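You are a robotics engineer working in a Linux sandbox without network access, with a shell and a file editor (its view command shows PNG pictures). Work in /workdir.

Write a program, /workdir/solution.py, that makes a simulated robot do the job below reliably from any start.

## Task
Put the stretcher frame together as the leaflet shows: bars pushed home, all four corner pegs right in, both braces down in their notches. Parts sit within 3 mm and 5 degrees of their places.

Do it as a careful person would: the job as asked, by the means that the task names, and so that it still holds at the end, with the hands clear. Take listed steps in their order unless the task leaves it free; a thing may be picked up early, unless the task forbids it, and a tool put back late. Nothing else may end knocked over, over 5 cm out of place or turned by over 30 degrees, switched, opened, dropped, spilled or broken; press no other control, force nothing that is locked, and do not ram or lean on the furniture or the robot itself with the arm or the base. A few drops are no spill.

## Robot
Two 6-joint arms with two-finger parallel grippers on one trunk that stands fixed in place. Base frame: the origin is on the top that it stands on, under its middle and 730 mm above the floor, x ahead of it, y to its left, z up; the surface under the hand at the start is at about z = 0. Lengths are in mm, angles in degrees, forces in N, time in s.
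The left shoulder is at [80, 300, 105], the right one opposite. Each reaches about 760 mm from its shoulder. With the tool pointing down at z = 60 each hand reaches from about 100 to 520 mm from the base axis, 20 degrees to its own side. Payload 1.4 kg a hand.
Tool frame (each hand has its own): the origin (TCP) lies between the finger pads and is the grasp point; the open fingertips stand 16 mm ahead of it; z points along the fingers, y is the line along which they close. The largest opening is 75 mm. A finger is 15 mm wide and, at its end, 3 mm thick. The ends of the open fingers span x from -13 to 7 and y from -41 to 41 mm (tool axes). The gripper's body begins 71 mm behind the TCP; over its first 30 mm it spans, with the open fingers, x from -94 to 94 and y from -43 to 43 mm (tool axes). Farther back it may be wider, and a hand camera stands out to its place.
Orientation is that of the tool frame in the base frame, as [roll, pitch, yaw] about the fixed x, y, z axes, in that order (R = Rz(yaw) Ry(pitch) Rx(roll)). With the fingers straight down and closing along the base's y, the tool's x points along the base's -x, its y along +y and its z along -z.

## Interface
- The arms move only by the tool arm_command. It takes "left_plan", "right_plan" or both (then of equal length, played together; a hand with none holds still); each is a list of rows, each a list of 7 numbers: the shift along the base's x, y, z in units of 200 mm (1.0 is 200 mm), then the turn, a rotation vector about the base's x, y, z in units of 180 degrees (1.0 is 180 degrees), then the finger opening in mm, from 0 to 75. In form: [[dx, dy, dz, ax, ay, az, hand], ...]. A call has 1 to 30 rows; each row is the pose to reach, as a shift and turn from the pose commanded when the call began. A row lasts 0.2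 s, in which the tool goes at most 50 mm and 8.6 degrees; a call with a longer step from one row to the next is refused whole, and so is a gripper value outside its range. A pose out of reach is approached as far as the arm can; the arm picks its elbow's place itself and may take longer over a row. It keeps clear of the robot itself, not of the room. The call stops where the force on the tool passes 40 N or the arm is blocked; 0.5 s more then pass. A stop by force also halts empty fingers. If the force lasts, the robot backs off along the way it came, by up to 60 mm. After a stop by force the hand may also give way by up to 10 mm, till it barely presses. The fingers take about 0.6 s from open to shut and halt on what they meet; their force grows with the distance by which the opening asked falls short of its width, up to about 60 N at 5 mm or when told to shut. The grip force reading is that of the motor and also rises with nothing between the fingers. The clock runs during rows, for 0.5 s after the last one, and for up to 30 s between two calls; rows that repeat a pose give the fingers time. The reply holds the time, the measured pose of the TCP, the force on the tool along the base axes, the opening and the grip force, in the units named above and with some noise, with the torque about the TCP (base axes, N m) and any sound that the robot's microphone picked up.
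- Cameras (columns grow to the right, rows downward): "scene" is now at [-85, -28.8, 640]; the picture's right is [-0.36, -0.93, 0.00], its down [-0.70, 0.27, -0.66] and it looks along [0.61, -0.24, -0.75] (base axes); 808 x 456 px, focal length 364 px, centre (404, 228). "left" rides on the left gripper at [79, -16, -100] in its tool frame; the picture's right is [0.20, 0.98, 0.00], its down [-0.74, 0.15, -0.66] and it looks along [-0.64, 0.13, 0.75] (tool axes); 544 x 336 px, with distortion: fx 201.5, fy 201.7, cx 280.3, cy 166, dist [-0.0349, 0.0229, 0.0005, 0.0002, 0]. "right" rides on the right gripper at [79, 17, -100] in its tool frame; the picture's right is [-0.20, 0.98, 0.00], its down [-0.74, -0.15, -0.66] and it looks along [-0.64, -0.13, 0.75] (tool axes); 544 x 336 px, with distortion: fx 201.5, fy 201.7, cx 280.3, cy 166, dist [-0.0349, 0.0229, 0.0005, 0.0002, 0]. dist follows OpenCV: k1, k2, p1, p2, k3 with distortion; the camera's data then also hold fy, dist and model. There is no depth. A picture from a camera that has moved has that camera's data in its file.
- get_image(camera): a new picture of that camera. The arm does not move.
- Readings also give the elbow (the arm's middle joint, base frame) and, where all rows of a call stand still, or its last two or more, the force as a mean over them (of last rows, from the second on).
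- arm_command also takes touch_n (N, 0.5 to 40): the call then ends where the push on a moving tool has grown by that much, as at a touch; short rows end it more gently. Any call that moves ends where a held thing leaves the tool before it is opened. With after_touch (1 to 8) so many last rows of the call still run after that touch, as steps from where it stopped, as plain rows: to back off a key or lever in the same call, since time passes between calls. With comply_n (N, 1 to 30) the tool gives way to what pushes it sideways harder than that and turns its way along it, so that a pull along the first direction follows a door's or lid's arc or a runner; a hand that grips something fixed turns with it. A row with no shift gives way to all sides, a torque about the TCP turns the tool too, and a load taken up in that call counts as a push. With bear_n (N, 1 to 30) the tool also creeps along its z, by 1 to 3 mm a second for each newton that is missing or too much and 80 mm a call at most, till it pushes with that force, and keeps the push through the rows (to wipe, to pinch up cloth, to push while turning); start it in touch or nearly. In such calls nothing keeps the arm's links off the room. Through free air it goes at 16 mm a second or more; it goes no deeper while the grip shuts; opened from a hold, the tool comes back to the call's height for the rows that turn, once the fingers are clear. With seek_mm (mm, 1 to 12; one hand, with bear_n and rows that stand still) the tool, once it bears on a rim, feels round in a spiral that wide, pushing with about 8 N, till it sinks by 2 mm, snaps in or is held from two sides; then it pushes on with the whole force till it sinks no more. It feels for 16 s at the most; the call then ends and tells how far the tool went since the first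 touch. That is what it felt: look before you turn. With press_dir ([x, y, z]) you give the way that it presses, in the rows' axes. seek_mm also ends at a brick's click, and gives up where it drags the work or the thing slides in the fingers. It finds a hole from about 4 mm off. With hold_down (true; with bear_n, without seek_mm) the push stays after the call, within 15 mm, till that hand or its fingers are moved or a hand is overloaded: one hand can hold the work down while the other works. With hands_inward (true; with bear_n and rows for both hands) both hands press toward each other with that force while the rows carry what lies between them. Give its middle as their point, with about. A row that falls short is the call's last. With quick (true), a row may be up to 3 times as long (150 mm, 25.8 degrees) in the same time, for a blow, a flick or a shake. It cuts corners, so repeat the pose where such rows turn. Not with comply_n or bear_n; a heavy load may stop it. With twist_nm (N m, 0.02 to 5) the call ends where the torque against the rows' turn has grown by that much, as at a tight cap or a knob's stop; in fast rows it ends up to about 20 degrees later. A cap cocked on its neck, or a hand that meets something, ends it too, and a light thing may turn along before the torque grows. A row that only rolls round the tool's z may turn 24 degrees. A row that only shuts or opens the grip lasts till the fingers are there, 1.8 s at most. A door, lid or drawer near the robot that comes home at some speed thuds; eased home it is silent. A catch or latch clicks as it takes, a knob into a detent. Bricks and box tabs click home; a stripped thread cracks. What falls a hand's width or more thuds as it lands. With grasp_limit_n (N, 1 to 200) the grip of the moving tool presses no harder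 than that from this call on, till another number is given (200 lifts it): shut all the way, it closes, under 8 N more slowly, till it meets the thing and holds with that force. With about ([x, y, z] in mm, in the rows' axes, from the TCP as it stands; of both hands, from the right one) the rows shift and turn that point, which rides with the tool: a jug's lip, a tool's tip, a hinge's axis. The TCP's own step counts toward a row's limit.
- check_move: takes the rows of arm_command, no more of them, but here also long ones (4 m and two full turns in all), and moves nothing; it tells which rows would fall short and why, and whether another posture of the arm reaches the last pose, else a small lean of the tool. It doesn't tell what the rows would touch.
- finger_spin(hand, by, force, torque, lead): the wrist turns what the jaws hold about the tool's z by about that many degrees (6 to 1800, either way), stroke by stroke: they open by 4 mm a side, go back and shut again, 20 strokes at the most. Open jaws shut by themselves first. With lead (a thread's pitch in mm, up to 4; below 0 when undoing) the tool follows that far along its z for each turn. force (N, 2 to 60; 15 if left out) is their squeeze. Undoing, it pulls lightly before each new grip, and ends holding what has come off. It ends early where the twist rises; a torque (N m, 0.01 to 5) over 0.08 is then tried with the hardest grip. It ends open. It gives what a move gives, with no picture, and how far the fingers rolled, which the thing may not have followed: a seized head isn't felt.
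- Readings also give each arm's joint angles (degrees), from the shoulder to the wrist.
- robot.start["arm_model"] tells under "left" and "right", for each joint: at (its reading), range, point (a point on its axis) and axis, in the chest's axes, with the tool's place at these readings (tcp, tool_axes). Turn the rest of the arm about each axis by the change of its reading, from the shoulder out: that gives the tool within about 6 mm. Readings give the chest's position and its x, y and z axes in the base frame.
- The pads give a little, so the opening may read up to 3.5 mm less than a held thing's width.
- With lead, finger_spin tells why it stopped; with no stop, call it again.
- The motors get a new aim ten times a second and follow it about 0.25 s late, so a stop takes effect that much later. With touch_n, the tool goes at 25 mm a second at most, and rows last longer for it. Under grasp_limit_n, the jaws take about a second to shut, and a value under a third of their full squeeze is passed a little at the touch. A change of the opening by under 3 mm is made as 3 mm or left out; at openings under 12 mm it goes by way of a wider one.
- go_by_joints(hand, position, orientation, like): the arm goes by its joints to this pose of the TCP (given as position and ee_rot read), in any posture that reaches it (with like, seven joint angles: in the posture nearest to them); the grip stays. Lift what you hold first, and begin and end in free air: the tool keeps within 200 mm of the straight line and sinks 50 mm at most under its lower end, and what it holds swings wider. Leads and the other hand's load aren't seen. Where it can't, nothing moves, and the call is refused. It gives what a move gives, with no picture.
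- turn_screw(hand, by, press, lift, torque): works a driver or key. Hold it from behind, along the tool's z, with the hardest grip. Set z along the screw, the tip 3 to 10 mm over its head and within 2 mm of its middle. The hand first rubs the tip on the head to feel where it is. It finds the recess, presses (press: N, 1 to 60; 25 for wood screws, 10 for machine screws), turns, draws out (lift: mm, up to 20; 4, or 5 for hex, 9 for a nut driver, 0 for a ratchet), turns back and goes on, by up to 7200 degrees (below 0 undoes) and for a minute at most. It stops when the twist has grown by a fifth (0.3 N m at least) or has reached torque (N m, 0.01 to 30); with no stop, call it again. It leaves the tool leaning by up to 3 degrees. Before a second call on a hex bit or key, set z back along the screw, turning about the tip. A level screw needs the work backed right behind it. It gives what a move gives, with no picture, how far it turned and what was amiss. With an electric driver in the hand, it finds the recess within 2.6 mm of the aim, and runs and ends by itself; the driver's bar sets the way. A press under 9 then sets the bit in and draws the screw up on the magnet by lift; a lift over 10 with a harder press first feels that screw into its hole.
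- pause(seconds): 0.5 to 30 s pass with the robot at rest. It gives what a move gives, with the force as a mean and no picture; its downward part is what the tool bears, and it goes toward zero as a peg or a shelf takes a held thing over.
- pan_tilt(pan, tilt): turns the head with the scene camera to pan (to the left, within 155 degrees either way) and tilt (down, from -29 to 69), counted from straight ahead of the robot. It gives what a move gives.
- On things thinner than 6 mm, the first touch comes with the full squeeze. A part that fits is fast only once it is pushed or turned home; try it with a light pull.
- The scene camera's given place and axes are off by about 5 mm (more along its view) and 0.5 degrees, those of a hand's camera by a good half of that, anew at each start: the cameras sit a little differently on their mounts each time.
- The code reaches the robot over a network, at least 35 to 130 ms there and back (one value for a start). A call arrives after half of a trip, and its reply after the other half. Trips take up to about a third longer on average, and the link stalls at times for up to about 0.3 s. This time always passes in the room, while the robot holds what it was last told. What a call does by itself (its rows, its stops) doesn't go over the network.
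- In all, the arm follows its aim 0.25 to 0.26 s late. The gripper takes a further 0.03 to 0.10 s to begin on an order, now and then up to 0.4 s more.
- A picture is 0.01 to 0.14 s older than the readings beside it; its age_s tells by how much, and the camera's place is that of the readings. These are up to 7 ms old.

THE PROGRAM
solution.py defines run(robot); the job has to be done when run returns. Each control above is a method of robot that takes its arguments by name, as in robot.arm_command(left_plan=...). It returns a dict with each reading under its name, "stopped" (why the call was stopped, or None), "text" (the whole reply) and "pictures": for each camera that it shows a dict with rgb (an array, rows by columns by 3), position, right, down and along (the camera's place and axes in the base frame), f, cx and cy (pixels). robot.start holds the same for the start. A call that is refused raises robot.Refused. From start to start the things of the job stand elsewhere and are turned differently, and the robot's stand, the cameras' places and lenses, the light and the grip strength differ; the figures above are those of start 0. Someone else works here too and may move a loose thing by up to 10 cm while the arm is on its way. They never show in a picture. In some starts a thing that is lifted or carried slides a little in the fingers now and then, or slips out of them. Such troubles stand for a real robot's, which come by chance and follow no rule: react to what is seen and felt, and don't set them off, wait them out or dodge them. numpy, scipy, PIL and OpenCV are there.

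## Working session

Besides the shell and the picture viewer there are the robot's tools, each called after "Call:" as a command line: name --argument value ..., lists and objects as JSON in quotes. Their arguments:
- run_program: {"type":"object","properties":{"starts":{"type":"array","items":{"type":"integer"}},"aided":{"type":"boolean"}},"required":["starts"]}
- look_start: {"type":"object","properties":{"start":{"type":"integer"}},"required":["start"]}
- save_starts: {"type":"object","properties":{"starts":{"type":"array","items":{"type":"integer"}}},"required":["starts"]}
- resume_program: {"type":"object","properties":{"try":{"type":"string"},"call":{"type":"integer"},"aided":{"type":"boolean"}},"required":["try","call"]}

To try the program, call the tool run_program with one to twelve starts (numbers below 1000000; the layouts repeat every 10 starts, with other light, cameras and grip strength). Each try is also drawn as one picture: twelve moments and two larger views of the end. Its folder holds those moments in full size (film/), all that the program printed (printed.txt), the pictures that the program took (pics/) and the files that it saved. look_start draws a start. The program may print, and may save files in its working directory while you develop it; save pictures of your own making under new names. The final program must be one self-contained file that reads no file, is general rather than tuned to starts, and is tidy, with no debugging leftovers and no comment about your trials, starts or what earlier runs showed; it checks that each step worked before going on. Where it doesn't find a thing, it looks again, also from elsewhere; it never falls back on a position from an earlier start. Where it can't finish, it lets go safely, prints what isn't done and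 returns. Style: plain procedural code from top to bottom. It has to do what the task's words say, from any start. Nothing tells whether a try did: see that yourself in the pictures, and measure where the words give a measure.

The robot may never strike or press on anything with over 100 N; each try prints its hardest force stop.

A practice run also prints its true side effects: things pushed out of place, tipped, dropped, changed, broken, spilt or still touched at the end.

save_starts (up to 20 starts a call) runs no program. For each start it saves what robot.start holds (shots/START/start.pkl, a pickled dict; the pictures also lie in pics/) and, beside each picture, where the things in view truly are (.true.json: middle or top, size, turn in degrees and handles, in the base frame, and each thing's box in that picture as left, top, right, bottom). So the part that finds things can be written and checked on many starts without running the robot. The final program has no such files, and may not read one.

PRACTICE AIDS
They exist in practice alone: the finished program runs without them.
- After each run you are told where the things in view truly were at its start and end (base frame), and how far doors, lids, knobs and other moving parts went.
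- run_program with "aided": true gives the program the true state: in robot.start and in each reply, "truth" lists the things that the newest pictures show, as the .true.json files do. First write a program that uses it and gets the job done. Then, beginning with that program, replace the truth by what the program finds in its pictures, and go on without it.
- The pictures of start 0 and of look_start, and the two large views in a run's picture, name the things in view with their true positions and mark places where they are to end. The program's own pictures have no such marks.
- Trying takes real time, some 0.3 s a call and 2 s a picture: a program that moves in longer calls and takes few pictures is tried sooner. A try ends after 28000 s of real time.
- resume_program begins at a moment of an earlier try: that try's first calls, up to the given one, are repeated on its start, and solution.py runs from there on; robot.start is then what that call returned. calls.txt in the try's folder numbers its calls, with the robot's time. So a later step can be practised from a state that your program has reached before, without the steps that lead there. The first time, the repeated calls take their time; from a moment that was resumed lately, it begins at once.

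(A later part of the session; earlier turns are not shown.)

```bash
cd /workdir; ./mkfinal; ls runs/057_start165 | head -30; tail -n 60 runs/057_start165/printed.txt; cat dev/e5.py; cat dev/e16.py
```

```text
2008 solution.py
calls.txt
ck_1005.pkl
ck_1018.pkl
ck_14.pkl
ck_154.pkl
ck_228.pkl
ck_309.pkl
ck_375.pkl
ck_447.pkl
ck_48.pkl
ck_542.pkl
ck_602.pkl
ck_647.pkl
ck_723.pkl
ck_756.pkl
ck_794.pkl
ck_863.pkl
ck_888.pkl
ck_940.pkl
ck_953.pkl
ck_966.pkl
ck_979.pkl
ck_992.pkl
film
film.png
log.pkl
looks.pkl
looks.txt
ov
pics
[667] Trouble: the right arm stopped: what it held has slipped out
[678] found lb [ 414.8 -139.9  137.3] -> [423.6 -79.7 159. ] 12.0 [-154.5 -262.9 -156.4 -236.4  -66.9  -16.   -16.5   31.3]
[723] found lb [423.6 -76.2 159.4] -> [420.7 -88.5 159. ] 26.4 [-49.6 -53.1  18.4  -7.5  27.4]
[727] Trouble: the hand can't get at the long brace
[748] found lb [422.  -85.8 -21. ] -> [420.4 -86.1 -20.5] 21.9 [-40.4   1.1 -11.    7.9 -51.9 -35.2  21.8 -12.5]
[785] Trouble: the arm can't reach [363. -67.  39.]
[813] Trouble: the long brace isn't where it was
[845] found lb [399.7 -87.9 -19.2] -> [396.1 -81.  -19.4] 14.9 [-54.4 -51.3   6.3  10.6 -37.5 -64.2 -25.4   7.5]
[863] found lb [396.1 -81.  -19.4] -> [421.6 -82.4 -19.5] 12.0 [-66.4 -61.5 -37.6 -36.3 -39.5 -16.3 -18.   20.6]
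[869] Trouble: the long brace isn't where it was
[880] found lb [421.6 -82.4 -19.5] -> [422.6 -81.6 -19.6] 12.0 [-45.8 -14.4  12.8  -3.4 -47.4 -11.    1.5  -3.6]
[894] Trouble: the long brace isn't where it was
[932] found lb [421.8 -78.5 -19.1] -> [418.5 -89.8 -19.9] 25.0 [-46.4 -44.3  -6.8  13.9  24.7]
[944] Trouble: the hand can't get at the long brace
[957] Trouble: the hand can't get at the long brace
[970] Trouble: the hand can't get at the long brace
[983] Trouble: the hand can't get at the long brace
[996] Trouble: the hand can't get at the long brace
[1009] Trouble: the hand can't get at the long brace
[1022] Trouble: the hand can't get at the long brace
[1023] Not done: the long brace isn't down.

CK='__CK__'
LOUD=True
def run(robot):
    robot=Log(robot); work=LOAD(robot,CK)
    assemble(work, mishaps=1)
    print('left',[s[0] for s in steps_left(work)]); robot.get_image(camera='scene')

class Done(BaseException): pass
def run(robot):
    global LOUD
    robot=Log(robot); work=LOAD(robot,'__CK__'); n=[0]
    step=DEBUG_STEP
    def count(work,name):
        n[0]+=1
        if n[0]>1: raise Done
        step(work,name)
    globals()['DEBUG_STEP']=count
    try: assemble(work,3)
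    except Done: pass
```

```bash
cd /workdir; cat src/30_vision.py; cat dev/dbg.py
```

```text
# ---------------------------------------------------------------- fitting the shapes to a picture

COLOUR_SPREAD, DARK_SPREAD = np.array([.45, .1, .07]), np.array([.3, .35, .15])  # a dark thing's tint changes with the light on it
GAMMA = 1.5


def camera_pose(picture):
    axes = np.c_[picture["right"], picture["down"], picture["along"]]
    return pose(picture["position"], Rotation.from_matrix(axes).as_matrix())


def make_view(picture, camera):
    rgb = picture["rgb"].astype(np.float32)
    r, g, b = np.log(np.moveaxis(rgb, 2, 0) + 8)
    return SimpleNamespace(light=(rgb / 255) ** GAMMA, tone=np.dstack([(r + g + b) / 3, r - b, g - r]), camera=camera,
                           hidden=np.zeros(r.shape, np.uint8), f=np.array([picture["f"], picture.get("fy", picture["f"])]),
                           centre=np.array([picture["cx"], picture["cy"]]), dist=np.array(picture.get("dist", np.zeros(5)), float))


def project(view, points):
    """Pixels of points that are given in the camera's frame."""
    x, y = (points[:, :2] / np.maximum(points[:, 2:], 1)).T
    k1, k2, p1, p2, k3 = view.dist
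    r2 = np.minimum(x * x + y * y, 6)
    k = 1 + r2 * (k1 + r2 * (k2 + r2 * k3))
    return view.centre + view.f * np.c_[x * k + 2 * p1 * x * y + p2 * (r2 + 2 * x * x),
                                        y * k + 2 * p2 * x * y + p1 * (r2 + 2 * y * y)]


def pixels_of(view, points):
    return project(view, place_of(inverse(view.camera), points))


def in_sight(view, pixels):
    h, w = view.hidden.shape
    u, v = np.round(np.clip(pixels, -1e4, 1e4)).astype(int).T
    inside = (u >= 2) & (u < w - 2) & (v >= 2) & (v < h - 2)
    return inside & (view.hidden[v.clip(0, h - 1), u.clip(0, w - 1)] == 0)


def cast(parts, origin, rays):
    """How far each ray goes (in ray lengths), and the colour that it should meet there: none behind the board (parts[0])."""
    depth = origin[2] / np.maximum(-rays[:, 2], 1e-6)
    ground = place_of(inverse(parts[0].pose), origin + depth[:, None] * rays)
    colour = np.where(((ground[:, 1] < -165) | (np.abs(ground[:, 0]) > 560))[:, None], np.nan, TABLE)
    for part in parts:
        form, back = SHAPES[part.kind], inverse(part.pose)
        o, d = place_of(back, origin), rays @ back[:3, :3].T + 1e-12
        up = part.pose[2, :3]
        for low, high in form.boxes:
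            a, b = (low - o) / d, (high - o) / d
            enter = np.minimum(a, b)
            t = enter.max(1)
            hit = np.flatnonzero((t < np.maximum(a, b).min(1)) & (t > 0) & (t < depth))
            depth[hit] = t[hit]
            colour[hit] = np.where(np.abs(up[enter[hit].argmax(1)])[:, None] > .7, form.colour, form.side)
            p = o + t[hit, None] * d[hit]
            for x, z, radius in form.holes:
                colour[hit[(np.hypot(p[:, 0] - x, p[:, 1]) < radius) & (np.abs(p[:, 2] - z) < .01)]] = form.colour + 2 * SHADE
            if form.slot:
                x0, x1, y, z0, z1 = form.slot
                colour[hit[((np.abs(p) > (x0, -1, z0)) & (np.abs(p) < (x1, y, z1))).all(1)]] = form.colour + 2 * SHADE
        for radius, z0, z1 in form.rods:
            a, b = (d[:, :2] ** 2).sum(1), d[:, :2] @ o[:2]
            root = np.sqrt(np.maximum(b * b - a * (o[:2] @ o[:2] - radius ** 2), 0))
            ends = (np.array([[z0], [z1]]) - o[2]) / d[:, 2]
            t = np.maximum((-b - root) / a, ends.min(0))
            hit = np.flatnonzero((t < np.minimum((-b + root) / a, ends.max(0))) & (t > 0) & (t < depth))
            depth[hit] = t[hit]
            colour[hit] = np.where((t == ends.min(0))[hit, None], form.colour, form.side)
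    return depth, colour


def outline_of(part, eye):
    """A part's edge points in its own frame; a rod's flanks depend on where it is seen from."""
    form = SHAPES[part.kind]
    flank = unit(np.cross(Z, place_of(inverse(part.pose), eye)) + 1e-9)
    return np.vstack([form.edges] + [segment(s * r * flank + z0 * Z, s * r * flank + z1 * Z)
                                     for r, z0, z1 in form.rods for s in (-1, 1)])


def thin_out(view, points, steps, numbers, spacing):
    """Of edge points in the camera's frame, those in sight about `spacing` pixels apart; with their pixels and normals."""
    pixels = project(view, points)
    along = project(view, points + steps) - pixels
    length = np.linalg.norm(along, axis=1) + 1e-6
    every = 2 ** np.round(np.log2(spacing / length)).clip(0, 6)
    keep = np.flatnonzero((points[:, 2] > 20) & (numbers % every == 0) & in_sight(view, pixels))
    return keep, pixels[keep], along[keep, ::-1] * (1, -1) / length[keep, None]


def edge_samples(view, parts, spacing, outlines_only, ignored):
    """The edge points that should show in the picture, and the change of colour to expect across each."""
    eye, back = view.camera[:3, 3], inverse(view.camera)
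    rows = [outline_of(part, eye) for part in parts]
    owner = np.concatenate([np.full(len(r), i) for i, r in enumerate(rows)])
    points = np.vstack([place_of(back @ part.pose, r[:, :3]) for part, r in zip(parts, rows)])
    steps = np.vstack([r[:, 3:6] @ (back @ part.pose)[:3, :3].T for part, r in zip(parts, rows)])
    rows = np.vstack(rows)
    keep, pixels, normals = thin_out(view, points, steps, rows[:, 6], spacing)
    points, owner, crosswise = points[keep], owner[keep], np.abs(unit(rows[keep, 3:6])[:, 0]) < .8
    across = np.c_[normals / view.f, np.zeros(len(keep))]
    rays = np.vstack([points / points[:, 2:] + k * across for k in (0, -.6, .6, -2.2, 2.2, -8, 8)])
    depth, colour = cast(parts, eye, rays @ view.camera[:3, :3].T)
    colour = colour.reshape(7, -1, 3)
    change = colour[4] - colour[3] if outlines_only else colour[2] - colour[1]
    tinted = np.linalg.norm((change / COLOUR_SPREAD)[:, 1:], axis=1) > 2.5
    lone = (colour[1] == colour[3]).all(1) & (colour[2] == colour[4]).all(1)
    usable = (depth[:len(keep)] > points[:, 2] - 1) & (np.linalg.norm((colour[2] - colour[1]) / COLOUR_SPREAD, axis=1) > .8)
    usable &= np.array([part not in ignored for part in parts])[owner] & (tinted | lone & (not outlines_only))
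    wooden_top, board = (colour[..., :2] > (-.2, .3)).all(2), (colour == GREY).all(2)
    # The far side of a narrow gap would be taken for the edge.
    usable &= ~(wooden_top[3] & wooden_top[4] | (board[3:5] & wooden_top[5:]).any(0))
    dark = np.array([part.kind == "peg" for part in parts])[owner[usable], None]
    probe = change[usable] / np.where(dark, DARK_SPREAD, COLOUR_SPREAD * (1e3 if outlines_only else 1, 1, 1)) ** 2
    return SimpleNamespace(points=points[usable], owner=owner[usable], pixels=pixels[usable], normals=normals[usable],
                           crosswise=crosswise[usable], weight=np.where(lone, 1, .15)[usable],
                           probe=probe / (probe * change[usable]).sum(1, keepdims=True))


def profiles(image, samples, offsets):
    """The picture's values along each sample's normal, smoothed along the edge."""
    line = samples.pixels[:, None] + offsets[None, :, None] * samples.normals[:, None]
    along = (samples.normals[:, ::-1] * (1, -1))[:, None]
    return sum(cv2.remap(image, (line + k * along).astype(np.float32), None, cv2.INTER_LINEAR, borderMode=cv2.BORDER_REPLICATE)
               for k in (-1, 0, 1)) / 3


def edge_candidates(view, samples, reach, count):
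    """Up to `count` offsets (pixels) along each normal at which the expected edge may lie, and how well each matches."""
    step, rows = .5, np.arange(len(samples.pixels))[:, None]
    offsets = np.arange(-reach - 3, reach + 3.1, step)
    tone = np.einsum("nkc,nc->nk", profiles(view.tone, samples, offsets), samples.probe)
    jump = tone[:, 6:] - tone[:, :-6]
    middle = offsets[3:-3]
    free = in_sight(view, (samples.pixels[:, None] + middle[None, :, None] * samples.normals[:, None]).reshape(-1, 2))
    peaks = np.where((jump >= np.roll(jump, 1, 1)) & (jump > np.roll(jump, -1, 1)) & free.reshape(jump.shape), jump, 0)[:, 3:-3]
    best = np.argsort(-peaks, axis=1)[:, :count]
    match = np.clip((peaks[rows, best] - .12) / .35, 0, 1)
    rgb = profiles(view.light, samples, offsets)
    slope = rgb[:, 2:] - rgb[:, :-2]
    at = best + 6
    way = rgb[rows, at + 4] - rgb[rows, at - 4]
    near = at[..., None] + np.arange(-4, 5)
    steep = np.einsum("nckd,ncd->nck", slope[rows[..., None], near - 1], way)
    steep = np.maximum(steep - .4 * steep[..., 2:-2].max(2, keepdims=True), 0) * np.hanning(13)[2:-2] + 1e-12
    return (steep * offsets[near]).sum(2) / steep.sum(2), match


def pixel_motion(view, samples, pivots):
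    """How far each sample moves along its normal per mm and per degree of a motion about its pivot."""
    p, n = samples.points, samples.normals * view.f
    pull = np.c_[n, -(n * p[:, :2]).sum(1) / p[:, 2]] / p[:, 2:] @ view.camera[:3, :3].T
    return np.c_[pull, np.radians(np.cross(place_of(view.camera, p) - pivots, pull))]


def settle(motion, offsets, match, weight, information, pull, step, widths, noise):
    """The step that draws the samples to their candidates, as the window about each narrows."""
    for width in widths:
        likeness = match * np.exp(-.5 * ((offsets - (motion @ step)[:, None]) / width) ** 2)
        total = likeness.sum(1) + 1e-9
        w = weight * total / (total + .25) / max(noise, width) ** 2
        normal = information + motion.T @ (motion * w[:, None])
        step = np.linalg.solve(normal, pull + motion.T @ (w * (likeness * offsets).sum(1) / total))
    return step, normal


def agreement(motion, offsets, match, steps, width):
    shifts = (steps @ motion.T).astype(np.float32)
    return (match * np.maximum(1 - ((offsets - shifts[..., None]) / (2 * width)) ** 2, 0)).max(-1)


def fit(view, parts, camera_spread, pivot, wide=True, ignored=()):
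    """Moves the camera and the parts, each within its spread, till their edges lie on the picture's.

    A part with `held` set rides with the camera. Leaves in each part how many edge points were in sight and what share matched."""
    n, random = len(parts), np.random.default_rng(0)
    prior = np.zeros((6 * n + 6, 6 * n + 6))
    for i, spread in enumerate([part.spread for part in parts] + [camera_spread]):
        prior[6 * i:6 * i + 6, 6 * i:6 * i + 6] = np.linalg.inv(spread)
    moved = np.zeros(6 * n + 6)
    normal = prior
    for part in parts:
        part.seen, part.share = 0, 0.
    for spacing, reach, widths in [(12, 36, (4, 3, 2, 2))][:wide] + [(7, 9, (4, 3, 2.5, 2, 1.5, 1)), (4, 3, (1.5, 1, .8, .6, .6))]:
        samples = edge_samples(view, parts, spacing, reach > 20, ignored)
        if len(samples.owner) < 10:
            break
        offsets, match = edge_candidates(view, samples, reach, 4 if reach > 20 else 2)
        motion = np.zeros((len(offsets), n + 1, 6))
        centres = np.array([part.pose[:3, 3] for part in parts])
        motion[np.arange(len(offsets)), samples.owner] = pixel_motion(view, samples, centres[samples.owner])
        loose = np.array([not part.held for part in parts])[samples.owner]
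        motion[:, n] = -pixel_motion(view, samples, pivot) * loose[:, None]
        motion = motion.reshape(len(offsets), -1)
        guesses = [np.zeros(6 * n + 6)]
        if reach > 20:
            draws = random.multivariate_normal(np.zeros(len(prior)), np.linalg.inv(prior), 600, method="cholesky")
            draws *= random.uniform(.2, 1.2, (600, 1))
            guesses += list(draws[np.argsort(-agreement(motion, offsets, match, draws, 4).sum(1))[:7]])
        results = [settle(motion, offsets, match, samples.weight if reach < 20 else 1, prior, -prior @ moved, guess, widths, .7)
                   for guess in guesses]
        step, normal = max(results, key=lambda r: agreement(motion, offsets, match, r[0], 1.5).sum() - .5 * r[0] @ prior @ r[0])
        moved += step
        for i, part in enumerate(parts):
            part.pose = nudged(part.pose, step[6 * i:6 * i + 6])
            if part.held:
                part.pose = nudged(part.pose, step[-6:], pivot)
        view.camera = nudged(view.camera, step[-6:], pivot)
        good = agreement(motion, offsets, match, step, .6) > .3
        for i, part in enumerate(parts):
            weight = samples.weight * (samples.owner == i)
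            across = weight * samples.crosswise
            part.seen = weight.sum()
            part.share = min(weight @ good / max(weight.sum(), 1), (across @ good + 4) / (across.sum() + 4) + .2)
        view.debug = (samples, offsets, match, motion, step, good)
    spread = np.linalg.inv(normal)
    for i, part in enumerate(parts):
        part.spread = spread[6 * i:6 * i + 6, 6 * i:6 * i + 6]
    return spread[-6:, -6:]


def spread_of(*sigmas):
    return np.diag(np.square(np.maximum(sigmas, 1e-3)))


def lying(mm, degrees):
    return spread_of(mm, mm, 0, 0, 0, degrees)


@dataclass(eq=False)
class Part:
    kind: str
    pose: np.ndarray
    spread: np.ndarray
    home: np.ndarray = None  # its pose in the finished frame
    seat: tuple = None  # the part that it sits in, and its pose there
    held: bool = False
    lost: bool = False
    false_alarms: int = 0  # how often it seemed lost and was found in its old place
    seen: float = 0
    share: float = 0


import pickle, os, copy
np.set_printoptions(precision=1,suppress=True,linewidth=220)
class Log:
    def __init__(s, robot):
        s.r=robot; s.start=robot.start; s.Refused=robot.Refused; s.f=open('log.pkl','wb'); Log.n=0
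        pickle.dump(('start',{},robot.start),s.f); s.f.flush()
    def __getattr__(s,name):
        def call(**kw):
            r=getattr(s.r,name)(**kw); Log.n+=1
            pickle.dump((name,kw,{k:v for k,v in r.items() if k!='pictures' or kw.get('camera')=='scene'}),s.f); s.f.flush()
            return r
        return call
def overlay(view,s=2):
    im=cv2.resize(np.round(255*view.light**(1/GAMMA)).astype(np.uint8)[:,:,::-1],None,fx=s,fy=s,interpolation=cv2.INTER_CUBIC)
    if hasattr(view,'debug'):
        samples,offsets,match,motion,step,good=view.debug
        px=samples.pixels+samples.normals*(motion@step)[:,None]
        for p,g,w in zip(px,good,samples.weight):
            cv2.circle(im,tuple(np.round(((p+.5)*s-.5)*8).astype(int)),7,((0,200,0) if w>.5 else (200,200,0)) if g else (0,0,255),-1,cv2.LINE_AA,3)
    return im
def NAME(work,p):
    if not hasattr(work,'pegs'): return p.kind
    for n,q in zip(['A','S0','S1','B','sb','lb','h','p0','p1','p2','p3','bd'],work.bars+work.braces+[work.holder]+work.pegs+[work.board]):
        if q is p: return n
    return p.kind
def DEBUG(work,view,parts,d,picture=None):
    arm=work.arm
    if picture is not None:
        with open('looks.pkl','ab') as f: pickle.dump((Log.n,{**picture,'rgb':cv2.imencode('.jpg',picture['rgb'],[1,97])[1]},view.camera,[{**vars(p),'seat':None,'name':NAME(work,p)} for p in parts],arm.mount,arm.opening,d,error_spread(arm)),f)
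    os.makedirs('ov',exist_ok=True)
    cv2.imwrite(f'ov/{Log.n:04d}.jpg',overlay(view),[1,85])
    with open('looks.txt','a') as f: print(f'  [{Log.n}] look',d,' '.join(f'{NAME(work,p)}:{p.seen:.0f}/{p.share:.1f}' for p in parts if p.seen>12),file=f)
def xyy(T): return np.r_[T[:2,3],yaw_of(T)]
def DEBUG_FRAME(work):
    print('frame A',xyy(work.first.pose),*[f'{NAME(work,p)} {xyy(o).round(2).tolist()}' for p in work.bars[1:]+work.braces for o in [off_home(work,p)] if norm(o[:3,3])<70])
_print=print; LOUD=False
def print(*a,**k):
    if 'file' in k: return _print(*a,**k)
    if str(a[0]).startswith(('Trouble','Not','The frame','found')) or LOUD: _print(f'[{Log.n}]',*a)
    with open('looks.txt','a') as f: _print(f'[{Log.n}]',*a,file=f)
def SAVE(work,name):
    robots=[a.robot for a in work.arms]
    for a in work.arms: a.robot=None
    ids={id(p):i for i,p in enumerate(work.parts)}
    class P(pickle.Pickler):
        def persistent_id(s,o): return ids.get(id(o))
    with open(f'ck_{name}.pkl','wb') as f:
        pickle.dump(len(ids),f); P(f).dump((Log.n,work,[vars(p) for p in work.parts]))
    for a,r in zip(work.arms,robots): a.robot=r
def LOAD(robot,path):
    f=open(path,'rb'); parts=[Part(None,None,None) for _ in range(pickle.load(f))]
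    class U(pickle.Unpickler):
        def persistent_load(s,i): return parts[i]
    Log.n,work,fields=U(f).load()
    for p,v in zip(parts,fields): vars(p).update(v)
    for a in work.arms: a.robot=robot
    return work
def DEBUG_TRIM(arm,step,way,aim):
    with open('trims.pkl','ab') as f: pickle.dump((Log.n,arm.q,arm.aim,arm.way,arm.taken_up,arm.lag.copy(),step,aim),f)
STROKES=[]
def DEBUG_STROKE(h,f): STROKES.append(f'{h:.1f}({f[2]:.0f})')
def DEBUG_NOTE(*a):
    print(*a,*STROKES); STROKES.clear()
def DEBUG_STEP(work,name):
    with open('looks.txt','a') as f: _print(f'[{Log.n}] STEP',name,file=f)
    SAVE(work,str(Log.n))
```

```bash
cd /workdir; grep -n -A200 '^\[647\] STEP' runs/057_start165/looks.txt | head -90; ls runs/057_start165/ov | tail -40; ls runs/057_start165/pics | tail -80 | head -60; sed -n 660,690p runs/057_start165/calls.txt
```

```text
240:[647] STEP the long brace isn't down
241-  [649] look [-0.1 -0.7 -0.5  0.  -0.1  0.2] bd:35/0.8 A:193/0.7 B:40/1.0 S0:105/1.0 S1:104/1.0 lb:121/0.9 sb:65/0.8 h:17/1.0 p0:15/1.0 p1:17/1.0 p2:34/1.0 p3:36/1.0
242-  [651] look [-1.1 -0.6  0.1  0.1  0.   0.1] bd:45/1.0 A:142/0.7 B:88/1.0 S0:144/1.0 S1:94/1.0 lb:19/0.7 sb:57/1.0 p1:20/1.0 p2:36/1.0
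243-[651] frame A [ 280.6 -293.3  -90. ] S0 [-0.18, 1.0, 0.04] S1 [-0.29, 0.07, -0.06] B [-0.56, 0.5, -0.09] sb [-0.43, 0.04, 0.01]
244-[651] gaps [ 0.9  0.5 -0.2  0.6] [-0.2  0.9 -0.3  0.6] -0.6
245-  [653] look [-0.9 -0.1  0.7  0.   0.  -0. ] bd:53/1.0 B:96/1.0 S0:156/1.0 lb:113/1.0 sb:31/1.0 h:108/0.9 p1:23/1.0
246-  [657] look [ 0.2  0.3 -0.3  0.1 -0.1 -0. ] bd:55/1.0 B:98/1.0 S0:143/1.0 lb:111/1.0 sb:18/0.9 h:123/0.9 p1:25/1.0
247-  [659] look [-0.  -0.2 -0.2 -0.1  0.   0. ] bd:51/1.0 B:97/1.0 S0:139/1.0 lb:116/1.0 sb:18/0.8 h:101/0.9 p1:25/1.0
248-  [662] look [-0.2  0.3  0.   0.   0.  -0.1] bd:50/1.0 B:95/1.0 S0:134/1.0 lb:109/1.0 sb:14/0.9 h:71/0.9 p1:24/1.0
249-  [664] look [ 0.   0.3  0.3  0.  -0.  -0. ] bd:50/1.0 B:97/1.0 S0:134/1.0 lb:61/1.0 sb:14/0.8 h:76/0.9 p1:24/1.0
250-[664] lap -0.41 aside -4.7 hand 34
251-  [666] look [-0.3 -0.3  0.5  0.   0.1 -0. ] bd:53/1.0 B:99/1.0 S0:159/1.0 lb:55/0.9 sb:34/0.9 h:119/0.8 p1:23/1.0
252-[667] Trouble: the right arm stopped: what it held has slipped out
253-[678] found lb [ 414.8 -139.9  137.3] -> [423.6 -79.7 159. ] 12.0 [-154.5 -262.9 -156.4 -236.4  -66.9  -16.   -16.5   31.3]
254-  [680] look [ 0.8 -1.5  0.7  0.1  0.1  0.1] bd:113/1.0 B:80/1.0 S1:66/1.0 p0:29/1.0
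255-  [682] look [-0.7  0.6 -0.4  0.2  0.2  0.1] bd:55/1.0 A:51/1.0 B:126/1.0 S0:124/1.0 S1:57/1.0 lb:50/0.3 sb:57/1.0 p1:29/0.7 p2:28/1.0
256-  [682] look [-0.7  0.6 -0.4  0.2  0.2  0.1] bd:55/1.0 A:51/1.0 B:126/1.0 S0:124/1.0 S1:57/1.0 lb:50/0.3 sb:57/1.0 p1:30/0.7 p2:28/1.0
257-  [682] look [-0.7  0.6 -0.4  0.2  0.2  0.1] bd:55/1.0 A:51/1.0 B:126/1.0 S0:124/1.0 S1:57/1.0 lb:50/0.4 sb:57/1.0 p1:28/0.7 p2:28/1.0
258-  [682] look [-0.7  0.6 -0.4  0.2  0.2  0.1] bd:55/1.0 A:51/1.0 B:126/1.0 S0:124/1.0 S1:57/1.0 sb:56/1.0 p1:30/0.7 p2:28/1.0
259-  [684] look [ 0.4 -0.5  0.3  0.1 -0.1  0. ] bd:16/0.4 A:184/0.7 B:47/1.0 S0:93/1.0 S1:123/1.0 lb:156/0.7 sb:61/0.9 h:72/1.0 p0:17/1.0 p2:39/1.0 p3:35/1.0
260-  [686] look [ 0.2  0.9  1.3 -0.1  0.2 -0. ] bd:32/0.8 A:38/1.0 B:104/1.0 S0:100/0.8 lb:149/0.4 sb:111/1.0 h:18/1.0 p1:20/1.0 p3:35/1.0
261-  [686] look [ 0.2  0.9  1.4 -0.1  0.3 -0. ] bd:33/0.8 A:38/1.0 B:102/1.0 S0:99/0.8 lb:149/0.4 sb:110/1.0 h:18/1.0 p1:20/1.0 p3:35/1.0
262-  [686] look [ 0.4  0.8  1.2 -0.   0.2 -0.1] bd:35/0.9 A:40/1.0 B:102/1.0 S0:99/0.8 lb:142/0.4 sb:110/1.0 h:18/1.0 p1:20/1.0 p3:35/1.0
263-  [686] look [ 0.5  0.8  1.3 -0.   0.2 -0.1] bd:34/0.9 A:42/1.0 B:104/0.9 S0:99/0.8 lb:142/0.4 sb:110/1.0 h:18/1.0 p1:20/1.0 p3:35/1.0
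264-[723] found lb [423.6 -76.2 159.4] -> [420.7 -88.5 159. ] 26.4 [-49.6 -53.1  18.4  -7.5  27.4]
265-[723] STEP the long brace isn't down
266-  [725] look [-0.3 -0.8 -0.4 -0.2  0.1 -0. ] bd:35/0.8 A:187/0.7 B:44/1.0 S0:105/1.0 S1:104/1.0 lb:194/0.6 sb:64/0.8 h:14/1.0 p0:15/1.0 p1:17/1.0 p2:34/1.0 p3:36/1.0
267-  [727] look [ 0.3 -0.7  0.1  0.  -0.2  0.1] bd:46/1.0 A:144/0.7 B:87/0.9 S0:143/1.0 S1:95/1.0 lb:99/0.4 sb:57/1.0 p1:16/0.8 p2:36/1.0
268-  [727] look [ 0.3 -0.7  0.1  0.  -0.2  0.1] bd:46/1.0 A:144/0.7 B:87/0.9 S0:143/1.0 S1:95/0.9 lb:99/0.4 sb:57/1.0 p1:16/0.8 p2:36/1.0
269-  [727] look [ 0.6 -0.6 -0.  -0.  -0.1  0.1] bd:46/1.0 A:145/0.7 B:88/0.9 S0:141/1.0 S1:95/1.0 lb:103/0.3 sb:57/1.0 p1:16/0.9 p2:36/1.0
270-  [727] look [ 0.6 -0.6 -0.  -0.  -0.1  0.1] bd:46/1.0 A:145/0.7 B:88/0.9 S0:141/1.0 S1:95/1.0 lb:103/0.3 sb:57/1.0 p1:20/0.7 p2:36/1.0
271-[727] frame A [ 280.9 -293.2  -90.1] S0 [-0.34, 0.84, 0.01] S1 [-0.4, 0.18, -0.01] B [-0.43, 0.11, -0.03] sb [-0.55, 0.12, 0.04]
272-[727] gaps [ 0.8  0.4 -0.2  0.3] [-0.3  0.5 -0.4  0.4] -0.4
273-[727] Trouble: the hand can't get at the long brace
274-[748] found lb [422.  -85.8 -21. ] -> [420.4 -86.1 -20.5] 21.9 [-40.4   1.1 -11.    7.9 -51.9 -35.2  21.8 -12.5]
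275-  [750] look [1.4 0.2 0.1 0.  0.2 0.1] bd:116/1.0 B:84/1.0 S1:61/1.0 p0:29/1.0
276-  [752] look [-0.5  0.3 -0.3  0.1  0.2 -0. ] bd:53/1.0 A:51/1.0 B:123/1.0 S0:125/1.0 S1:63/0.9 lb:48/0.6 sb:59/1.0 p1:29/0.8 p2:28/1.0
277-  [754] look [ 0.3  0.1  0.2  0.2 -0.   0.1] bd:15/0.4 A:179/0.7 B:50/1.0 S0:84/1.0 S1:120/1.0 lb:132/0.7 sb:60/0.9 h:73/0.9 p0:17/1.0 p2:38/1.0 p3:35/1.0
278-  [756] look [ 0.2  0.3  0.6 -0.1  0.1 -0.2] bd:30/0.9 A:43/0.9 B:109/1.0 S0:82/1.0 lb:50/0.3 sb:119/1.0 h:25/1.0 p1:20/1.0 p3:35/1.0
279-  [756] look [ 0.2  0.3  0.6 -0.2  0.1 -0.2] bd:30/0.9 A:43/0.9 B:108/1.0 S0:82/1.0 lb:50/0.3 sb:119/1.0 h:25/1.0 p1:20/1.0 p3:35/1.0
280-  [756] look [ 0.5  0.2  0.6 -0.2  0.2 -0.2] bd:30/0.9 A:40/1.0 B:107/1.0 S0:82/1.0 lb:48/0.9 sb:119/1.0 h:24/1.0 p1:20/1.0 p3:35/1.0
281-[756] STEP the long brace isn't down
282-  [758] look [-0.3 -0.6 -0.5 -0.3  0.2 -0.1] bd:36/0.8 A:157/0.8 B:46/1.0 S0:106/1.0 S1:104/1.0 lb:204/0.7 sb:64/0.8 h:13/1.0 p0:15/1.0 p1:17/1.0 p2:34/1.0 p3:36/1.0
283-  [760] look [ 0.3 -0.3  0.4  0.   0.   0. ] bd:46/1.0 A:144/0.7 B:89/0.9 S0:143/1.0 S1:94/1.0 lb:99/0.3 sb:57/0.9 p1:19/0.8 p2:36/1.0
284-  [760] look [ 0.3 -0.3  0.4  0.   0.   0. ] bd:46/1.0 A:141/0.8 B:89/0.9 S0:143/1.0 S1:94/1.0 lb:99/0.3 sb:57/0.9 p1:19/0.8 p2:36/1.0
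285-  [760] look [ 0.3 -0.3  0.5  0.   0.1  0. ] bd:46/1.0 A:139/0.8 B:89/1.0 S0:143/1.0 S1:94/0.9 lb:100/0.7 sb:57/0.9 p1:20/0.8 p2:36/1.0
286-  [760] look [ 0.3 -0.3  0.5  0.   0.   0. ] bd:46/1.0 A:138/0.8 B:89/0.9 S0:143/1.0 S1:94/0.9 sb:57/0.9 p1:19/0.8 p2:36/1.0
287-[760] frame A [ 280.9 -293.3  -90.1] S0 [-0.28, 0.79, -0.02] S1 [-0.45, 0.18, 0.03] B [-0.45, 0.02, -0.09] sb [-0.56, 0.02, 0.04]
288-[760] gaps [ 0.8  0.3 -0.1  0.2] [-0.3  0.5 -0.4  0.3] -0.4
289-  [762] look [ 1.5  0.3  0.4 -0.2 -0.1 -0. ] bd:34/1.0 A:97/0.9 B:28/1.0 S0:137/1.0 S1:115/1.0 lb:191/0.4 sb:112/1.0 h:57/1.0 p1:21/1.0 p3:44/1.0
290-  [762] look [ 1.5  0.3  0.4 -0.2 -0.1 -0. ] bd:34/1.0 A:97/0.9 B:28/1.0 S0:137/1.0 S1:116/1.0 lb:191/0.4 sb:112/1.0 h:57/1.0 p1:21/1.0 p3:44/1.0
291-  [762] look [ 1.2  0.1  0.3 -0.2 -0.2  0. ] bd:35/1.0 A:97/0.9 B:28/1.0 S0:137/1.0 S1:115/1.0 lb:193/0.6 sb:112/1.0 h:57/1.0 p1:21/1.0 p3:44/1.0
292-  [766] look [ 1.1  0.3 -0.   0.  -0.1 -0.1] bd:30/1.0 A:103/0.9 B:29/1.0 S0:143/1.0 S1:109/1.0 lb:162/0.6 sb:129/1.0 h:30/1.0 p0:17/0.6 p1:14/1.0 p3:45/1.0
293-  [766] look [ 1.1  0.3 -0.   0.  -0.1 -0.1] bd:30/1.0 A:103/0.9 B:30/1.0 S0:143/1.0 S1:109/1.0 lb:164/0.6 sb:129/1.0 h:30/1.0 p0:17/0.6 p1:14/1.0 p3:45/1.0
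294-  [766] look [ 0.9  0.1 -0.1  0.  -0.1 -0. ] bd:30/1.0 A:104/0.9 B:30/1.0 S0:143/1.0 S1:109/1.0 lb:188/0.6 sb:129/1.0 h:30/1.0 p0:17/0.6 p1:14/1.0 p3:45/1.0
295-  [768] look [ 0.4  0.2 -0.3  0.   0.   0. ] bd:32/1.0 A:104/0.9 B:28/1.0 S0:145/1.0 S1:112/1.0 lb:187/0.7 sb:125/1.0 h:18/0.9 p0:13/0.5 p1:17/1.0 p3:45/1.0
296-  [770] look [-0.2 -0.1 -0.3 -0.  -0.   0. ] bd:34/1.0 A:99/0.9 B:25/0.9 S0:138/1.0 S1:112/1.0 lb:186/0.7 sb:121/1.0 h:17/1.0 p0:13/0.7 p1:17/1.0 p3:45/1.0
297-  [773] look [ 0.2  0.1 -0.1 -0.  -0.1  0. ] bd:37/1.0 A:93/0.9 B:23/1.0 S0:132/1.0 S1:110/1.0 lb:154/0.6 sb:114/1.0 h:19/0.9 p1:18/1.0 p3:45/1.0
298-  [773] look [ 0.2  0.1 -0.1 -0.  -0.1  0. ] bd:37/1.0 A:93/0.9 B:23/1.0 S0:132/1.0 S1:110/1.0 lb:155/0.6 sb:114/1.0 h:19/1.0 p1:18/1.0 p3:45/1.0
299-  [773] look [ 0.2  0.  -0.1 -0.  -0.1  0. ] bd:36/1.0 A:94/0.9 B:23/1.0 S0:132/1.0 S1:110/1.0 lb:185/0.7 sb:114/1.0 h:19/1.0 p1:18/1.0 p3:45/1.0
300-  [775] look [ 0.1  0.2  0.   0.  -0.1 -0.1] bd:38/1.0 A:93/0.9 B:20/1.0 S0:136/1.0 S1:109/1.0 lb:156/0.6 sb:114/1.0 p1:19/1.0 p3:45/1.0
301-  [775] look [ 0.1  0.2  0.   0.  -0.1 -0.1] bd:38/1.0 A:93/0.9 B:21/1.0 S0:136/1.0 S1:110/1.0 lb:156/0.6 sb:114/1.0 p1:19/1.0 p3:45/1.0
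302-  [775] look [ 0.   0.1 -0.1  0.  -0.1 -0.1] bd:38/1.0 A:93/0.9 B:21/1.0 S0:135/1.0 S1:109/1.0 lb:188/0.7 sb:114/1.0 p1:19/1.0 p3:45/1.0
303-  [777] look [ 0.4  0.3 -0.2  0.  -0.1  0.1] bd:41/1.0 A:90/0.9 B:18/0.9 S0:125/1.0 S1:106/1.0 lb:90/0.3 sb:111/1.0 p1:14/1.0 p3:44/1.0
304-  [777] look [ 0.4  0.3 -0.2  0.  -0.1  0.1] bd:40/1.0 A:89/0.9 B:18/0.9 S0:125/1.0 S1:106/1.0 lb:91/0.3 sb:111/1.0 p1:14/1.0 p3:44/1.0
305-  [777] look [ 0.3  0.1 -0.3  0.  -0.1  0.1] bd:40/1.0 A:90/0.9 B:18/0.9 S0:125/1.0 S1:106/1.0 lb:191/0.7 sb:111/1.0 p1:14/1.0 p3:44/1.0
306-  [780] look [ 0.3  0.6 -0.1  0.1  0.  -0. ] bd:45/1.0 A:77/0.8 B:16/1.0 S0:113/1.0 S1:92/1.0 lb:92/0.3 sb:102/1.0 p1:16/1.0 p2:26/0.7 p3:41/1.0
307-  [780] look [ 0.3  0.6 -0.1  0.1  0.  -0. ] bd:45/1.0 A:77/0.8 B:15/1.0 S0:113/1.0 S1:92/1.0 lb:92/0.3 sb:102/1.0 p1:16/1.0 p2:26/0.7 p3:41/1.0
308-  [780] look [ 0.2  0.4 -0.2  0.1  0.  -0. ] bd:45/1.0 A:77/0.8 B:16/1.0 S0:113/1.0 S1:92/1.0 lb:190/0.7 sb:102/1.0 p1:16/1.0 p2:26/0.7 p3:41/1.0
309-  [782] look [ 0.5  0.3  0.3 -0.1 -0.1 -0.1] bd:44/1.0 A:74/0.8 B:14/0.9 S0:102/1.0 S1:71/1.0 lb:102/0.3 sb:95/0.9 p1:19/1.0 p2:20/0.8 p3:39/1.0
310-  [782] look [ 0.5  0.3  0.3 -0.1 -0.1 -0.1] bd:44/1.0 A:74/0.8 B:14/0.9 S0:102/1.0 S1:71/1.0 lb:102/0.3 sb:95/0.9 p1:19/1.0 p2:20/0.8 p3:39/1.0
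311-  [782] look [ 0.4  0.2  0.2 -0.1 -0.1 -0.1] bd:44/1.0 A:74/0.8 B:14/0.9 S0:101/1.0 S1:71/1.0 lb:191/0.7 sb:95/0.9 p1:19/1.0 p2:21/0.8 p3:39/1.0
312-  [785] look [ 0.5  0.6  0.3  0.   0.1 -0.1] bd:22/1.0 A:54/0.9 B:12/0.8 S0:88/1.0 S1:64/1.0 lb:86/0.2 sb:88/1.0 p1:19/1.0 p2:20/0.8 p3:38/1.0
313-  [785] look [ 0.5  0.6  0.3  0.   0.1 -0.1] bd:22/1.0 A:54/0.9 B:12/0.8 S0:88/1.0 S1:64/1.0 lb:86/0.2 sb:88/1.0 p1:19/1.0 p2:20/0.8 p3:38/1.0
314-  [785] look [ 0.4  0.4  0.2  0.   0.1 -0. ] bd:21/1.0 A:52/0.9 B:13/0.8 S0:90/1.0 S1:64/1.0 lb:188/0.7 sb:88/1.0 p1:19/1.0 p2:20/0.8 p3:38/1.0
315-[785] Trouble: the arm can't reach [363. -67.  39.]
316-  [788] look [ 0.4 -0.3  0.2 -0.2  0.1 -0.1] bd:32/0.9 A:38/1.0 B:116/1.0 S0:69/1.0 lb:139/0.4 sb:123/1.0 h:28/1.0 p1:20/1.0 p3:36/1.0
317-  [788] look [ 0.4 -0.3  0.2 -0.2  0.2 -0.1] bd:32/0.9 A:38/1.0 B:115/1.0 S0:69/1.0 lb:138/0.4 sb:123/1.0 h:28/1.0 p1:20/1.0 p3:36/1.0
318-  [788] look [ 0.5 -0.3  0.2 -0.2  0.2 -0.1] bd:33/0.9 A:38/1.0 B:114/1.0 S0:71/1.0 lb:125/0.7 sb:123/1.0 h:28/1.0 p1:20/1.0 p3:35/1.0
319-  [788] look [ 0.4 -0.3  0.2 -0.2  0.2 -0.1] bd:32/0.9 A:38/1.0 B:114/1.0 S0:71/1.0 sb:123/1.0 h:28/1.0 p1:20/1.0 p3:35/1.0
320-  [790] look [-0.5 -1.5 -0.1  0.1  0.1 -0.2] bd:15/0.3 A:183/0.7 B:65/1.0 S0:72/1.0 S1:120/1.0 lb:170/0.5 sb:48/0.9 h:71/1.0 p0:17/1.0 p1:13/1.0 p2:39/1.0 p3:35/1.0
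321-  [790] look [-0.4 -1.5 -0.1  0.1  0.2 -0.2] bd:14/0.4 A:183/0.7 B:65/1.0 S0:72/1.0 S1:120/1.0 lb:171/0.5 sb:48/0.9 h:71/1.0 p0:17/1.0 p1:13/1.0 p2:39/1.0 p3:35/1.0
322-  [790] look [-0.4 -1.5 -0.1  0.1  0.2 -0.2] bd:15/0.4 A:183/0.7 B:65/1.0 S0:72/1.0 S1:120/1.0 lb:159/0.5 sb:48/0.9 h:71/1.0 p0:17/1.0 p1:13/1.0 p2:39/1.0 p3:35/1.0
323-  [790] look [-0.4 -1.5 -0.1  0.1  0.1 -0.2] bd:14/0.3 A:184/0.7 B:65/1.0 S0:72/1.0 S1:120/1.0 sb:48/0.9 h:71/1.0 p0:17/1.0 p1:13/1.0 p2:39/1.0 p3:35/1.0
324-  [792] look [ 0.6 -0.6  0.1 -0.  -0.1  0.1] bd:43/1.0 A:51/0.9 B:112/1.0 S0:117/1.0 S1:92/0.9 lb:41/0.4 sb:57/0.9 p0:18/1.0 p1:31/0.7 p2:28/1.0
325-  [792] look [ 0.6 -0.6  0.1 -0.  -0.1  0.1] bd:43/1.0 A:51/0.9 B:112/1.0 S0:117/1.0 S1:92/0.9 lb:37/0.3 sb:57/0.9 p0:18/1.0 p1:31/0.7 p2:28/1.0
326-  [792] look [ 0.6 -0.6  0.1 -0.  -0.1  0.1] bd:43/1.0 A:51/0.9 B:112/1.0 S0:117/1.0 S1:92/0.9 lb:37/0.5 sb:57/0.9 p0:18/1.0 p1:31/0.7 p2:28/1.0
327-  [792] look [ 0.6 -0.6  0.1 -0.  -0.1  0.1] bd:43/1.0 A:51/0.9 B:112/1.0 S0:117/1.0 S1:92/0.9 sb:57/0.9 p0:18/1.0 p1:31/0.7 p2:28/1.0
328-  [794] look [-0.3 -0.7 -0.3 -0.1  0.1  0. ] bd:104/1.0 B:80/1.0 S1:67/1.0 p0:29/1.0
329-[794] STEP the long brace isn't down
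0938.jpg
0940.jpg
0942.jpg
0944.jpg
0947.jpg
0949.jpg
0951.jpg
0953.jpg
0955.jpg
0957.jpg
0960.jpg
0962.jpg
0964.jpg
0966.jpg
0968.jpg
0970.jpg
0973.jpg
0975.jpg
0977.jpg
0979.jpg
0981.jpg
0983.jpg
0986.jpg
0988.jpg
0990.jpg
0992.jpg
0994.jpg
0996.jpg
0999.jpg
1001.jpg
1003.jpg
1005.jpg
1007.jpg
1009.jpg
1012.jpg
1014.jpg
1016.jpg
1018.jpg
1020.jpg
1022.jpg
928_right.json
928_right.png
932_scene.json
932_scene.png
933_right.json
933_right.png
935_scene.json
935_scene.png
936_right.json
936_right.png
938_scene.json
938_scene.png
939_right.json
939_right.png
941_right.json
941_right.png
943_right.json
943_right.png
945_right.json
945_right.png
947_right.json
947_right.png
949_right.json
949_right.png
951_right.json
951_right.png
953_right.json
953_right.png
957_scene.json
957_scene.png
958_right.json
958_right.png
960_scene.json
960_scene.png
961_right.json
961_right.png
963_scene.json
963_scene.png
964_right.json
964_right.png
967_scene.json
967_scene.png
968_right.json
968_right.png
970_scene.json
970_scene.png
971_right.json
971_right.png
973_scene.json
973_scene.png
974_right.json
974_right.png
977_scene.json
977_scene.png
978_right.json
978_right.png
980_scene.json
980_scene.png
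981_right.json
981_right.png
660 1101.6 s arm_command
661 1103.3 s arm_command
662 1103.4 s get_image
663 1105.4 s arm_command
664 1105.5 s get_image
665 1109.5 s arm_command
666 1109.6 s get_image
667 1112.5 s arm_command
668 1113.4 s go_by_joints
669 1114.8 s pan_tilt
670 1119.0 s arm_command
671 1119.1 s get_image
672 1119.2 s get_image
673 1122.4 s arm_command
674 1122.5 s get_image
675 1122.6 s get_image
676 1125.6 s arm_command
677 1125.7 s get_image
678 1125.8 s get_image
679 1141.4 s arm_command
680 1141.5 s get_image
681 1144.3 s arm_command
682 1144.4 s get_image
683 1147.8 s arm_command
684 1147.9 s get_image
685 1150.9 s arm_command
686 1151.0 s get_image
687 1153.0 s pan_tilt
688 1154.6 s arm_command
689 1154.7 s get_image
690 1154.8 s get_image
```

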